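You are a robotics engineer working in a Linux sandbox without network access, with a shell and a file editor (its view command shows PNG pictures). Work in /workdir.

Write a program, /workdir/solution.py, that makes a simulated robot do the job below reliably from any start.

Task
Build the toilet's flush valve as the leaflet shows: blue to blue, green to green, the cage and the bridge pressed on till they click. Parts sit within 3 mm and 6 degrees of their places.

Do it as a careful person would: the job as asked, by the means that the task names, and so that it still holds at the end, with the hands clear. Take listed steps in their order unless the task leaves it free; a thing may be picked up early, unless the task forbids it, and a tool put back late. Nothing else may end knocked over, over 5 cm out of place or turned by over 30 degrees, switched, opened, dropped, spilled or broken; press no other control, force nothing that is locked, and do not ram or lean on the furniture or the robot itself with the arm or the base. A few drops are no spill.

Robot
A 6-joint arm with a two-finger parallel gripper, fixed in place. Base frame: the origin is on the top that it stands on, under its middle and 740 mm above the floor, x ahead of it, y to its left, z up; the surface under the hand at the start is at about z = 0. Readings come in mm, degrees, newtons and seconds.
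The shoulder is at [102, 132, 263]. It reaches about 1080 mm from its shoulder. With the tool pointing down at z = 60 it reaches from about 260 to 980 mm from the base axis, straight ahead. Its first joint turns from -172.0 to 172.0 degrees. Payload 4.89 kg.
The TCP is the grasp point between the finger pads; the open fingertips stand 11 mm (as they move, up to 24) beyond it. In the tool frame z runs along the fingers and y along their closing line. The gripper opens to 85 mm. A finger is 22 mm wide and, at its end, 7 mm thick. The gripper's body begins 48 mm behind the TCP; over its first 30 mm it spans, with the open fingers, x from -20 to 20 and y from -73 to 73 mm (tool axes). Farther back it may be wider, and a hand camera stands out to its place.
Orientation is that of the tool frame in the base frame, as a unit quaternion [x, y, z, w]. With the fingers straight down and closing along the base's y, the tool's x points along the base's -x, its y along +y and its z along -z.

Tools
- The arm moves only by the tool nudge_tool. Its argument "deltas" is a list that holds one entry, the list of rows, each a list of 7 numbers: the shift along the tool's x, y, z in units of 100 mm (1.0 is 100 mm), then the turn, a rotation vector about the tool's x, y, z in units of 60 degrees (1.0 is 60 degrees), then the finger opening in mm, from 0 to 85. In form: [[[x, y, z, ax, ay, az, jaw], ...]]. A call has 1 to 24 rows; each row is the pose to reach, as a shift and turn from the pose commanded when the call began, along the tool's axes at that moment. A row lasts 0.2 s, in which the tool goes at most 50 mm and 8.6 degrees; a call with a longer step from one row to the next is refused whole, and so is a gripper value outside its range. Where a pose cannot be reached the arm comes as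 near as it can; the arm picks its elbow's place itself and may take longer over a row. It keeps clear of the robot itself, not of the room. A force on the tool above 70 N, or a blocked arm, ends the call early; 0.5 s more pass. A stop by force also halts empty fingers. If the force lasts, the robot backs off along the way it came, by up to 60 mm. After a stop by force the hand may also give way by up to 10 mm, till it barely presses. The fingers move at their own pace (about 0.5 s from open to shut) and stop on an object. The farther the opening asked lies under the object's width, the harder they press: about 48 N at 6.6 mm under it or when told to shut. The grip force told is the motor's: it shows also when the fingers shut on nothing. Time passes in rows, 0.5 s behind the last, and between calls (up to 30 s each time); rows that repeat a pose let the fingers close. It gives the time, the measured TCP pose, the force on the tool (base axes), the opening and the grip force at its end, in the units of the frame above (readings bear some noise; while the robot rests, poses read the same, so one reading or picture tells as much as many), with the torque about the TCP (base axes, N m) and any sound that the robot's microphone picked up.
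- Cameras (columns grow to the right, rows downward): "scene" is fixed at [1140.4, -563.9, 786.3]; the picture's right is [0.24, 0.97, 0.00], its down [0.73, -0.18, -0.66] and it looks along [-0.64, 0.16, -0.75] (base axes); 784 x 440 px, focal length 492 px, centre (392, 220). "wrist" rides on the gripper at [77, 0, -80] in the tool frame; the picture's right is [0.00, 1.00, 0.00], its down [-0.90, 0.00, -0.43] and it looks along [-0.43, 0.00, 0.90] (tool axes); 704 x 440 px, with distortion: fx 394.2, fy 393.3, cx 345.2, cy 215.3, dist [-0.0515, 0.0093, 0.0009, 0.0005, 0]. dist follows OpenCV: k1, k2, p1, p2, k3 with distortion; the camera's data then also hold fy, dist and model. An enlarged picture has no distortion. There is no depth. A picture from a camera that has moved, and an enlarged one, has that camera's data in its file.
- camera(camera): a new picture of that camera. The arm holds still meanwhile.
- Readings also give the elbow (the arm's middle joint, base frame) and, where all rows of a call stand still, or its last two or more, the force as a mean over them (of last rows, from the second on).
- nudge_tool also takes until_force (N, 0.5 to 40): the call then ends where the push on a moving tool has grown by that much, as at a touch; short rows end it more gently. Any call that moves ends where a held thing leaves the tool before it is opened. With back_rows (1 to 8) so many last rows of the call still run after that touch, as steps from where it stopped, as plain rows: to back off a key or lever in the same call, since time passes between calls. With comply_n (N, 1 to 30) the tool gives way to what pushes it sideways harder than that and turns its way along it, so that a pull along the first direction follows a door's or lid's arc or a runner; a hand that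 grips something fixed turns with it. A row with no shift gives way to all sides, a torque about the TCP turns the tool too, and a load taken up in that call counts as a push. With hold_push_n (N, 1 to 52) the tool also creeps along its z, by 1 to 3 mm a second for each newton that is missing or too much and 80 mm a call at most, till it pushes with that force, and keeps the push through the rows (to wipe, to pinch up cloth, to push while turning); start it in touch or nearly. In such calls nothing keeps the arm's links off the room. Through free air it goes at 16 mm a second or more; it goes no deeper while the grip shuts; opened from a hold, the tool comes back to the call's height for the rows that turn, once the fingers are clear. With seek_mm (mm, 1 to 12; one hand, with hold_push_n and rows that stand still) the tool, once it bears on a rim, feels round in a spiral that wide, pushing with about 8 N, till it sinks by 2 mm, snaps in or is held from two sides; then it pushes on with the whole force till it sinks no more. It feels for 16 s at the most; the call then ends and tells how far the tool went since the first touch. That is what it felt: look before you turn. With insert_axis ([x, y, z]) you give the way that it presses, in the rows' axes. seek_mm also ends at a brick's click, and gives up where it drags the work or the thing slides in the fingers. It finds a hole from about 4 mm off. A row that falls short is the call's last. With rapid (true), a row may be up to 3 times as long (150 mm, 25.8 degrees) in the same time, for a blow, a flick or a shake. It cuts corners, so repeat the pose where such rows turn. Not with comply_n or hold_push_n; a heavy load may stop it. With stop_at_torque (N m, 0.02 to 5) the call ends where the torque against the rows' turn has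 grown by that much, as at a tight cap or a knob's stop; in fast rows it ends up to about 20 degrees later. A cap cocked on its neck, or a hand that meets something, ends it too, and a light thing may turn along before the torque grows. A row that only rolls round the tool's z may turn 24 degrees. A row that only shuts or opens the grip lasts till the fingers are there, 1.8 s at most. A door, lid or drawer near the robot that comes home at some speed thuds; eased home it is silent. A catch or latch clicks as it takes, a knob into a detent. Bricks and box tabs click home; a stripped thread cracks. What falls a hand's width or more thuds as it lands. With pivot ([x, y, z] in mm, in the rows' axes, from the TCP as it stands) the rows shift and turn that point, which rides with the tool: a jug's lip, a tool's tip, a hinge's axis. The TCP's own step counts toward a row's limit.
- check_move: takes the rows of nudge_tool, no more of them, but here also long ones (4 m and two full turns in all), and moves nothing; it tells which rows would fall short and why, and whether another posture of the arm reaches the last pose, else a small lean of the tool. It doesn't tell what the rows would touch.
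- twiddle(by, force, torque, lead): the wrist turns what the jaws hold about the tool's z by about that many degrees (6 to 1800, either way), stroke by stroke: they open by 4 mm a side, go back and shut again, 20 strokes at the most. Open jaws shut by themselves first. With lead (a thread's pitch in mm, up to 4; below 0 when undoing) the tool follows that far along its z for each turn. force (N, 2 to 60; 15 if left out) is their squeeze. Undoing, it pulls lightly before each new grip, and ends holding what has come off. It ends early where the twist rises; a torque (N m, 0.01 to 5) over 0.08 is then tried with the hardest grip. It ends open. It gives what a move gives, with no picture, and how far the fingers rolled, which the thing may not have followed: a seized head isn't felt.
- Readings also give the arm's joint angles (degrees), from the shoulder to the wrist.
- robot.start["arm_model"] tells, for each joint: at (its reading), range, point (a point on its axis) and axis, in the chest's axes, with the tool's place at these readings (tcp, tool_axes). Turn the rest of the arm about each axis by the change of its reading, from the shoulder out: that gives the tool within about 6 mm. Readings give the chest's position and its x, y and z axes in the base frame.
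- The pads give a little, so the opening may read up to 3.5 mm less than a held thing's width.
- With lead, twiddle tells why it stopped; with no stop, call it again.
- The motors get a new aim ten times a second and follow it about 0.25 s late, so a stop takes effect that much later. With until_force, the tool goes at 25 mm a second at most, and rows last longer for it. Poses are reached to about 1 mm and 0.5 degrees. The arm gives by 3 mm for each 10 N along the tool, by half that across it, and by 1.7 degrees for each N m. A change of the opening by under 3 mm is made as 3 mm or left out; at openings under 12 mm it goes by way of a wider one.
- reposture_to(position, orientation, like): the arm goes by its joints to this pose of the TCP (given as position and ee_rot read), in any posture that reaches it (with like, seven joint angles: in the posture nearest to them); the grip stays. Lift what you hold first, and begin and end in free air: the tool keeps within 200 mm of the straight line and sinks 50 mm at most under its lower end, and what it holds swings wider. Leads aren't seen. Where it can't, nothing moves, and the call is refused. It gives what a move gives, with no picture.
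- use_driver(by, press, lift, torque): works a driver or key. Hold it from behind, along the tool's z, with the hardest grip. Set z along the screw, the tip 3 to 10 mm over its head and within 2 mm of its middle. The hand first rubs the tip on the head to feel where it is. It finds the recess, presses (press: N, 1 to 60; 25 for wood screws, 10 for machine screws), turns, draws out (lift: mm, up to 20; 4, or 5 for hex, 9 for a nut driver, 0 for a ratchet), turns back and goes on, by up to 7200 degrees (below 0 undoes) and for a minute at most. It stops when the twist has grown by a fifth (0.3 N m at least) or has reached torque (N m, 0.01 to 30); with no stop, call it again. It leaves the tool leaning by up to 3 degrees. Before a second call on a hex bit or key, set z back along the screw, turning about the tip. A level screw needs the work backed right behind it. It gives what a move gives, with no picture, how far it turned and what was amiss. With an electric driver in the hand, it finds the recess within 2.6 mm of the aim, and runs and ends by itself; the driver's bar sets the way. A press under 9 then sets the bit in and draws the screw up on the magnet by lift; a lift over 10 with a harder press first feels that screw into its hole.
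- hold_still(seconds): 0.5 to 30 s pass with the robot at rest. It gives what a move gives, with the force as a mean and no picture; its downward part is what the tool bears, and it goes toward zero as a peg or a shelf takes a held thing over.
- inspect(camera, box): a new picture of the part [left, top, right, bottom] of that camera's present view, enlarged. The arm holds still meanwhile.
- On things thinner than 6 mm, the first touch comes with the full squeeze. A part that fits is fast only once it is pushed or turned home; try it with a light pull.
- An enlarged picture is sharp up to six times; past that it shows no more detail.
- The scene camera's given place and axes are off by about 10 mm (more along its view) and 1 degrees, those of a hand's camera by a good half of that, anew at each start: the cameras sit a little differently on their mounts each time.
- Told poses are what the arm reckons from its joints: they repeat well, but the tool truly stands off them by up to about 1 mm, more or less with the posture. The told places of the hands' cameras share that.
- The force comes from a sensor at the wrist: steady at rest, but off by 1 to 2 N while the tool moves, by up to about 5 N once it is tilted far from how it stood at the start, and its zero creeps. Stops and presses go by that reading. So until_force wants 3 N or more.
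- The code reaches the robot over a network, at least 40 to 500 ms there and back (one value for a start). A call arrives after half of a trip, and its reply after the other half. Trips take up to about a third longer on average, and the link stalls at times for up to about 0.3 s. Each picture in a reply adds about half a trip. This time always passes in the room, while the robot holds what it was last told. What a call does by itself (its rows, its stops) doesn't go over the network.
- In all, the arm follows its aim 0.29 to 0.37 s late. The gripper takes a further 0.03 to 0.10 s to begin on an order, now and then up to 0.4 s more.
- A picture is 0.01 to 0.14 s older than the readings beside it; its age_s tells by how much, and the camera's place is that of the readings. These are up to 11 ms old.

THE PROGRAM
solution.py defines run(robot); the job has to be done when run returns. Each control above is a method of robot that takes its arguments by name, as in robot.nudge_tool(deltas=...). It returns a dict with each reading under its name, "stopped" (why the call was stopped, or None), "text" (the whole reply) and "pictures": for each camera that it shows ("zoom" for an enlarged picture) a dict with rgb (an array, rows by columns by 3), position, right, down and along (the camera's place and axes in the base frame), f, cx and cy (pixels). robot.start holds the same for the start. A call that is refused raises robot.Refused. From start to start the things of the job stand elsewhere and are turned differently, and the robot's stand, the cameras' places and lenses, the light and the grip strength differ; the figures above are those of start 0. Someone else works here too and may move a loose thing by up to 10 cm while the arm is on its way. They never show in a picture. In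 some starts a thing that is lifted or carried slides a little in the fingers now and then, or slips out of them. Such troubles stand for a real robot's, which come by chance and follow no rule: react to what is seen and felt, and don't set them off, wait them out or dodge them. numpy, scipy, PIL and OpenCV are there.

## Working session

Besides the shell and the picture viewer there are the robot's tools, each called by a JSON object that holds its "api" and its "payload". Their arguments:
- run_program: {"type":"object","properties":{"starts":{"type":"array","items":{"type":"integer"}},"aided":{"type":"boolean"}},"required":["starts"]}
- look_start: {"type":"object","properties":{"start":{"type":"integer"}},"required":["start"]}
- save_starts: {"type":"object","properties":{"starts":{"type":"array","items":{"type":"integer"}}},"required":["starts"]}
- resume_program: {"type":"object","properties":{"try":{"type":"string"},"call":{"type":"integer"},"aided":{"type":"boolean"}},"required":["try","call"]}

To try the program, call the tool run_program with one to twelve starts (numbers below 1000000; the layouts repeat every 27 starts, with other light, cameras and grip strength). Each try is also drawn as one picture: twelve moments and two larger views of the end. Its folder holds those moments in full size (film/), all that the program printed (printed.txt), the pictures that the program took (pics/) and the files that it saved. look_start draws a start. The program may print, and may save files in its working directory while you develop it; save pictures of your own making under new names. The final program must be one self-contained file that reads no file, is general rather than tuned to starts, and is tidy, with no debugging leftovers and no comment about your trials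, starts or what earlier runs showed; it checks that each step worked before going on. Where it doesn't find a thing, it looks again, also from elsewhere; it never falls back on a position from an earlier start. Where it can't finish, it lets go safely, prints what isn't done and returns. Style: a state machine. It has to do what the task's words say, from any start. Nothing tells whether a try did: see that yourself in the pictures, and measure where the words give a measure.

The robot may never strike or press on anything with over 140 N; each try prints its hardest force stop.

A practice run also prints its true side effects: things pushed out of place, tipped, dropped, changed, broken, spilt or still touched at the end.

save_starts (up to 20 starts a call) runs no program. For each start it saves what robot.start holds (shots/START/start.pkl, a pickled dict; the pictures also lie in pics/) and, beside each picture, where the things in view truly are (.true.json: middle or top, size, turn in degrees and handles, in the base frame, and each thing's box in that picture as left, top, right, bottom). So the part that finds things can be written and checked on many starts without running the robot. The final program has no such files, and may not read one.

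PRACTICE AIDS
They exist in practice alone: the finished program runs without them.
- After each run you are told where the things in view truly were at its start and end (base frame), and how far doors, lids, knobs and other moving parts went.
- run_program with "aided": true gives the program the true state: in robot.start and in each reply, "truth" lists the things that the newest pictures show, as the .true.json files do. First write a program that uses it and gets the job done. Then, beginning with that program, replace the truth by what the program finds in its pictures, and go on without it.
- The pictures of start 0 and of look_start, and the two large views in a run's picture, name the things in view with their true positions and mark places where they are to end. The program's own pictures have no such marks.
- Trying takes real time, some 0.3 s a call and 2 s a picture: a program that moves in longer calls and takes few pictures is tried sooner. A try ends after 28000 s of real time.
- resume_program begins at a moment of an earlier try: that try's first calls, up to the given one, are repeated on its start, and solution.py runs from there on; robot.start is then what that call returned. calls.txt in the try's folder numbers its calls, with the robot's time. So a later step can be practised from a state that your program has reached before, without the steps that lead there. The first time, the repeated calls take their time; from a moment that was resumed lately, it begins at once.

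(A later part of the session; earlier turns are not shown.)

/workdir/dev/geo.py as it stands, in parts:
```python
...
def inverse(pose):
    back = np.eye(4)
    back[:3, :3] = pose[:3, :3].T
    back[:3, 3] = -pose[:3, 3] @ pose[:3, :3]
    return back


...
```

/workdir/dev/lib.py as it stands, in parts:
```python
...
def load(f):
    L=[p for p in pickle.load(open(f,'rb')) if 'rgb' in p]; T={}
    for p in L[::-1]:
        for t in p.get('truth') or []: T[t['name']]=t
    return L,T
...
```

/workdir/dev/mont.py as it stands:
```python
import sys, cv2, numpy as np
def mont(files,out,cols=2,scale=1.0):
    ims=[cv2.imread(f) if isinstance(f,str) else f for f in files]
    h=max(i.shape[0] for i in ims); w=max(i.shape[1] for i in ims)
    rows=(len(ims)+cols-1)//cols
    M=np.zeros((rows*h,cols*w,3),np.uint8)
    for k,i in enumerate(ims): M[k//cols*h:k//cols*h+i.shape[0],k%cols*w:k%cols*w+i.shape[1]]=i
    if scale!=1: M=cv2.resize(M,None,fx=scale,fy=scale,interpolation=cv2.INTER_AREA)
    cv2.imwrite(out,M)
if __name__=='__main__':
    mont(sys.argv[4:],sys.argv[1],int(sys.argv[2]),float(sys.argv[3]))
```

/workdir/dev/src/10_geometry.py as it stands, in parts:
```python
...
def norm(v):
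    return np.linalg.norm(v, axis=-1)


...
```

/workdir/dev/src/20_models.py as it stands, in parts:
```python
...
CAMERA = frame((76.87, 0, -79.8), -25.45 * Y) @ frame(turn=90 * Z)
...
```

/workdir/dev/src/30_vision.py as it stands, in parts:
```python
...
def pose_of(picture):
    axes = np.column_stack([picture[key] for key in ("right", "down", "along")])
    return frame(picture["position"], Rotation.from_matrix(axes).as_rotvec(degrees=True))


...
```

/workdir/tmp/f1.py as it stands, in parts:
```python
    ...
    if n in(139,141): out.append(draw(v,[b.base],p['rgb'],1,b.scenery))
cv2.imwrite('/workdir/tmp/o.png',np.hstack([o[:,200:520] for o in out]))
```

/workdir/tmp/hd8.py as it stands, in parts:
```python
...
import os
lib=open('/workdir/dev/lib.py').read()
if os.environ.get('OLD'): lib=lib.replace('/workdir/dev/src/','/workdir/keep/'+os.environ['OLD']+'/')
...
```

View /workdir/runs/032_start1028/film.png

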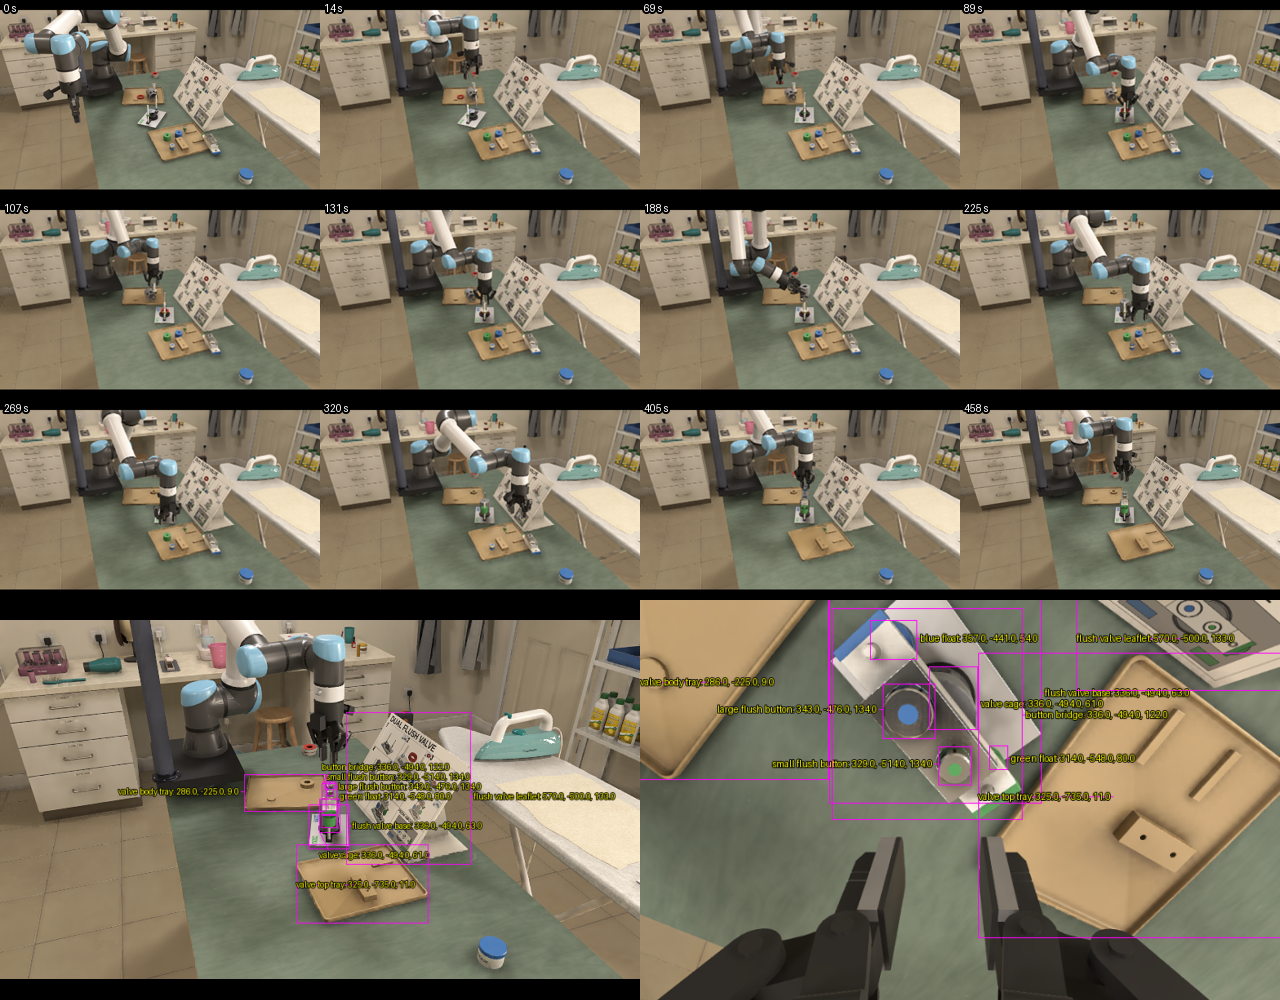

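```bash
cd /workdir && cat > tmp/seq.py <<'E'
exec(open('/workdir/dev/lib.py').read())
import json,os
for d in sorted(glob.glob('/workdir/runs/032_*')):
    out=[]
    for f in sorted(glob.glob(d+'/pics/*.json'))[2:]:
        n=os.path.basename(f)[:3]
        if 'scene' in f: out.append(n+'SCENE'); continue
        t=pose_of(json.load(open(f)))@inverse(CAMERA); out.append((n,t[:3,3]))
    print(d[-4:],len(out),[o if isinstance(o,str) else f"{o[0]}:{o[1][2]:.0f}" for o in out[6:] if isinstance(o,str) or o[1][2]>256])
d='/workdir/runs/032_start1028'; F=sorted(glob.glob(d+'/pics/*_zoom.png'))[:15]; ims=[]
for f in F:
    t=pose_of(json.load(open(f[:-3]+'json')))@inverse(CAMERA)
    im=cv2.resize(cv2.imread(f),(256,160),interpolation=cv2.INTER_AREA); cv2.putText(im,os.path.basename(f)[:3]+f' z{t[2,3]:.0f}',(3,14),0,.5,(0,0,255),2); ims.append(im)
cv2.imwrite('/workdir/tmp/o.png',np.vstack([np.hstack(ims[i:i+5]) for i in (0,5,10)]))
E
python3 tmp/seq.py
```

```text
1025 52 ['149:265', '225:257']
1026 53 ['192:261', '217:260']
1027 51 ['064:270', '202:260', '218:262']
1028 47 ['170:258', '187:260']
1029 48 ['028:275', '177:264', '194:267']
1030 52 ['218:257', '222:257']
1031 49 ['167:272', '197:263', '213:265']
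1032 51 []
1033 57 ['178:262', '248:258']
1034 48 ['175:257', '191:261']
1035 46 ['150:261', '167:272', '183:277']
1036 52 ['171:275', '206:262', '223:263']
```

View /workdir/tmp/o.png

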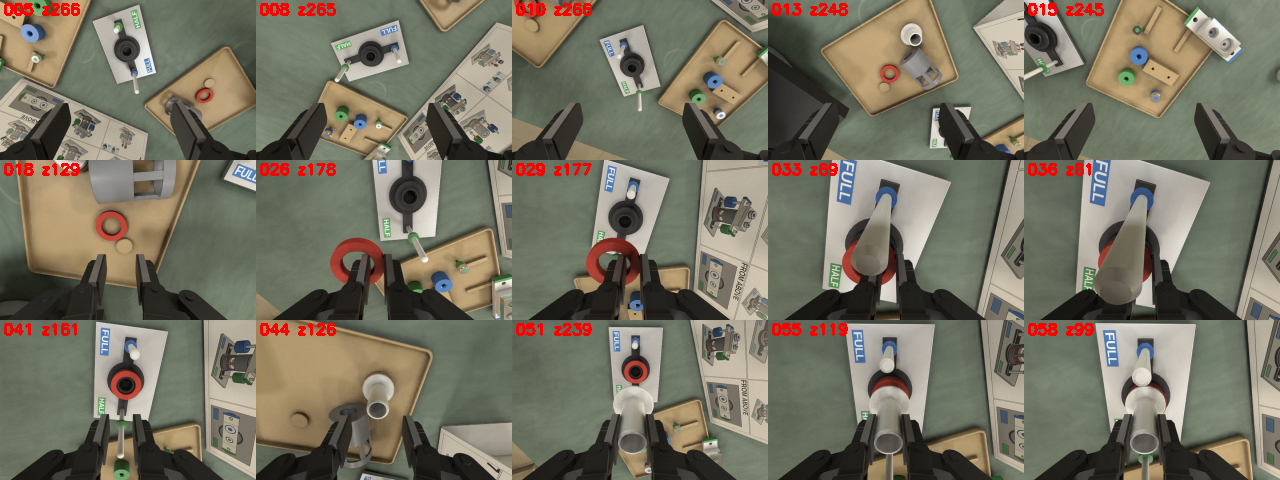

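```bash
cd /workdir && cat > tmp/seq2.py <<'E'
exec(open('/workdir/dev/lib.py').read())
import json,os
rows=[]
for s,c in ((1029,28),(1027,64),(1025,149)):
    F=sorted(glob.glob(f'/workdir/runs/032_start{s}/pics/*_zoom.png')); k=[int(os.path.basename(f)[:3]) for f in F].index(c); ims=[]
    for f in F[k-2:k+4]:
        im=cv2.resize(cv2.imread(f),(240,150),interpolation=cv2.INTER_AREA); cv2.putText(im,f'{s} '+os.path.basename(f)[:3],(3,14),0,.5,(0,0,255),2); ims.append(im)
    rows.append(np.hstack(ims))
cv2.imwrite('/workdir/tmp/o.png',np.vstack(rows))
B={1025:(271,-536),1026:(566,-444),1027:(145,-541),1028:(336,-494),1029:(265,-544),1030:(532,-438),1031:(330,-560),1032:(261,-555),1033:(280,-524),1034:(699,87),1035:(335,-546),1036:(228,-453)}
for s,b in B.items():
    o=''
    for f in sorted(glob.glob(f'/workdir/runs/032_start{s}/pics/*_zoom.json'))[5:]:
        t=pose_of(json.load(open(f)))@inverse(CAMERA); d=norm(t[:2,3]-b)
        o+='.' if d<105 else f' {os.path.basename(f)[:3]}z{t[2,3]:.0f} '
    print(s,o.replace('  ',' '))
E
python3 tmp/seq2.py
```

```text
1025  018z129 .... 040z127 .... 062z121 ...... 101z124 .... 121z124 .... 141z117 149z265 153z129 162z202 171z122 .... 195z126 .... 211z127 ....
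1026  019z131 .. 038z129 .... 059z118 .... 086z124 .... 105z124 .... 127z124 .... 151z126 ........... 194z128 ......
1027  019z129 034z128 .... 056z126 064z270 066z127 .... 087z118 096z217 104z118 .... 130z124 .... 148z124 .... 167z124 .... 187z125 .... 204z127 ....
1028  018z129 ..... 044z126 .... 065z132 .... 093z125 .... 112z123 .... 133z125 .... 156z126 .... 172z127 ....
1029  017z129 028z275 031z128 .... 056z127 .... 077z119 .... 102z126 .... 121z124 .... 141z118 .... 163z126 .... 180z128 ....
1030  017z132 028z177 036z129 .... 061z128 .... 081z117 090z223 098z118 .... 122z124 .... 140z124 .... 160z124 .... 183z127 ..... 204z127 .....
1031  018z128 034z129 .... 056z126 .... 077z120 086z210 095z118 .... 120z125 .... 138z124 .... 159z127 .... 182z126 .... 199z127 ....
1032  017z129 .... 041z126 .... 062z122 .... 090z123 .... 109z123 .... 129z120 135z203 143z120 153z185 161z123 .... 183z126 .... 199z127 .....
1033  019z129 034z129 .. 051z177 059z129 .... 080z127 .... 100z118 .... 123z124 128z124 130z124 .... 148z123 .... 169z123 178z262 181z123 188z210 195z124 .... 218z126 .... 234z127 ....
1034  018z129 027z129 030z129 .... 053z127 .... 073z118 .... 098z124 .... 117z125 .... 137z125 .... 160z126 .... 177z127 ....
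1035  019z130 .... 043z127 .... 064z131 .... 093z125 .... 112z125 .... 130z124 .... 152z126 .... 169z126 ....
1036  018z132 .... 040z126 .... 062z130 .... 092z123 .... 111z125 .... 132z124 ... 151z126 158z126 161z136 171z275 173z129 ....... 209z127 ....
```

View /workdir/tmp/o.png

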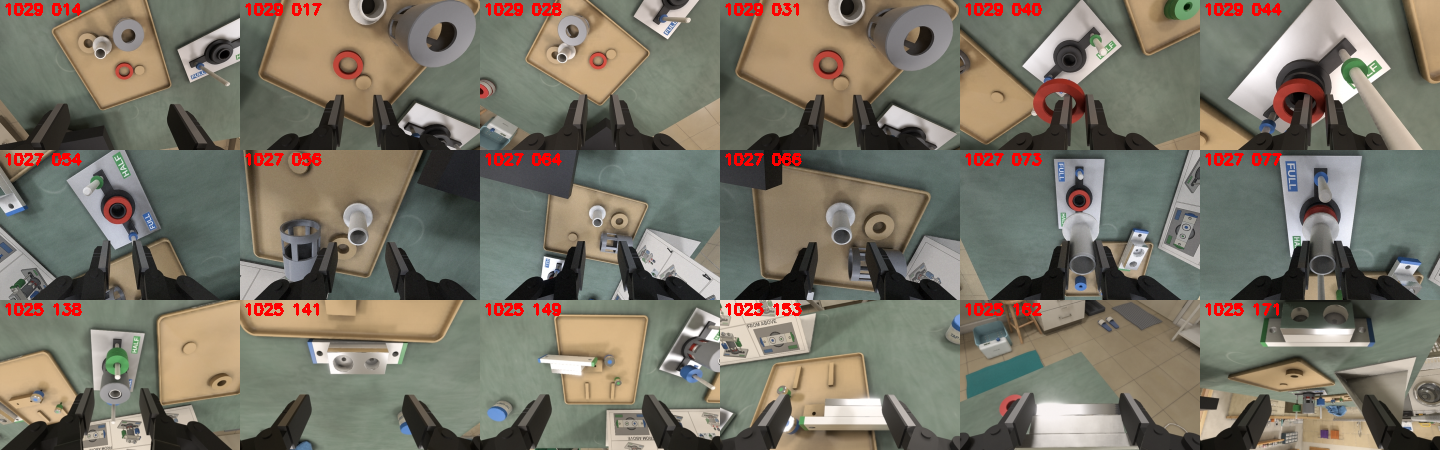

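```bash
cd /workdir && python3 - <<'E'
import cv2,glob,os,numpy as np
rows=[]
for s,c in ((1033,34),(1033,169),(1036,151),(1026,167),(1034,18)):
    F=sorted(glob.glob(f'/workdir/runs/032_start{s}/pics/*_zoom.png')); N=[int(os.path.basename(f)[:3]) for f in F]; k=int(np.searchsorted(N,c)); ims=[]
    for f in F[k:k+6]:
        im=cv2.resize(cv2.imread(f),(224,140),interpolation=cv2.INTER_AREA); cv2.putText(im,f'{s} '+os.path.basename(f)[:3],(3,14),0,.5,(0,0,255),2); ims.append(im)
    rows.append(np.hstack(ims))
cv2.imwrite('/workdir/tmp/o.png',np.vstack(rows))
E
cmp solution.py keep/final_c.py && cmp solution.py runs/032_start1036/solution.py && echo same
```

```text
same
```

View /workdir/tmp/o.png

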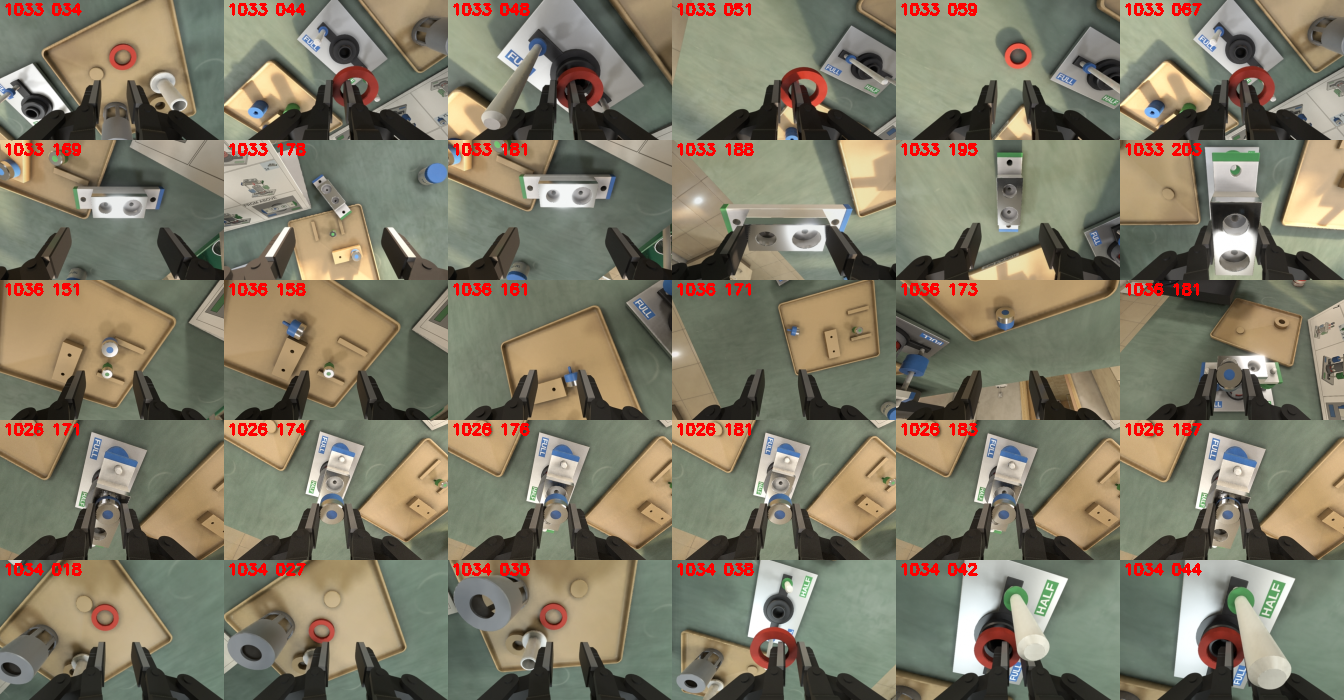

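```bash
cd /workdir && cmp solution.py keep/final_c.py && echo "identical to final_c" ; python3 -m py_compile solution.py && echo compiles; wc -l solution.py; grep -nE "open\(|pickle|truth|imwrite|imread|np\.load|np\.save|\.save\(" solution.py; grep -niE "start [0-9]|trial|earlier run|debug|TODO" solution.py; ls; ls -d tries/* 2>/dev/null | tail -15
```

```text
identical to final_c
compiles
2008 solution.py
__pycache__
dev
keep
pics
runs
shots
solution.py
start0
tmp
```

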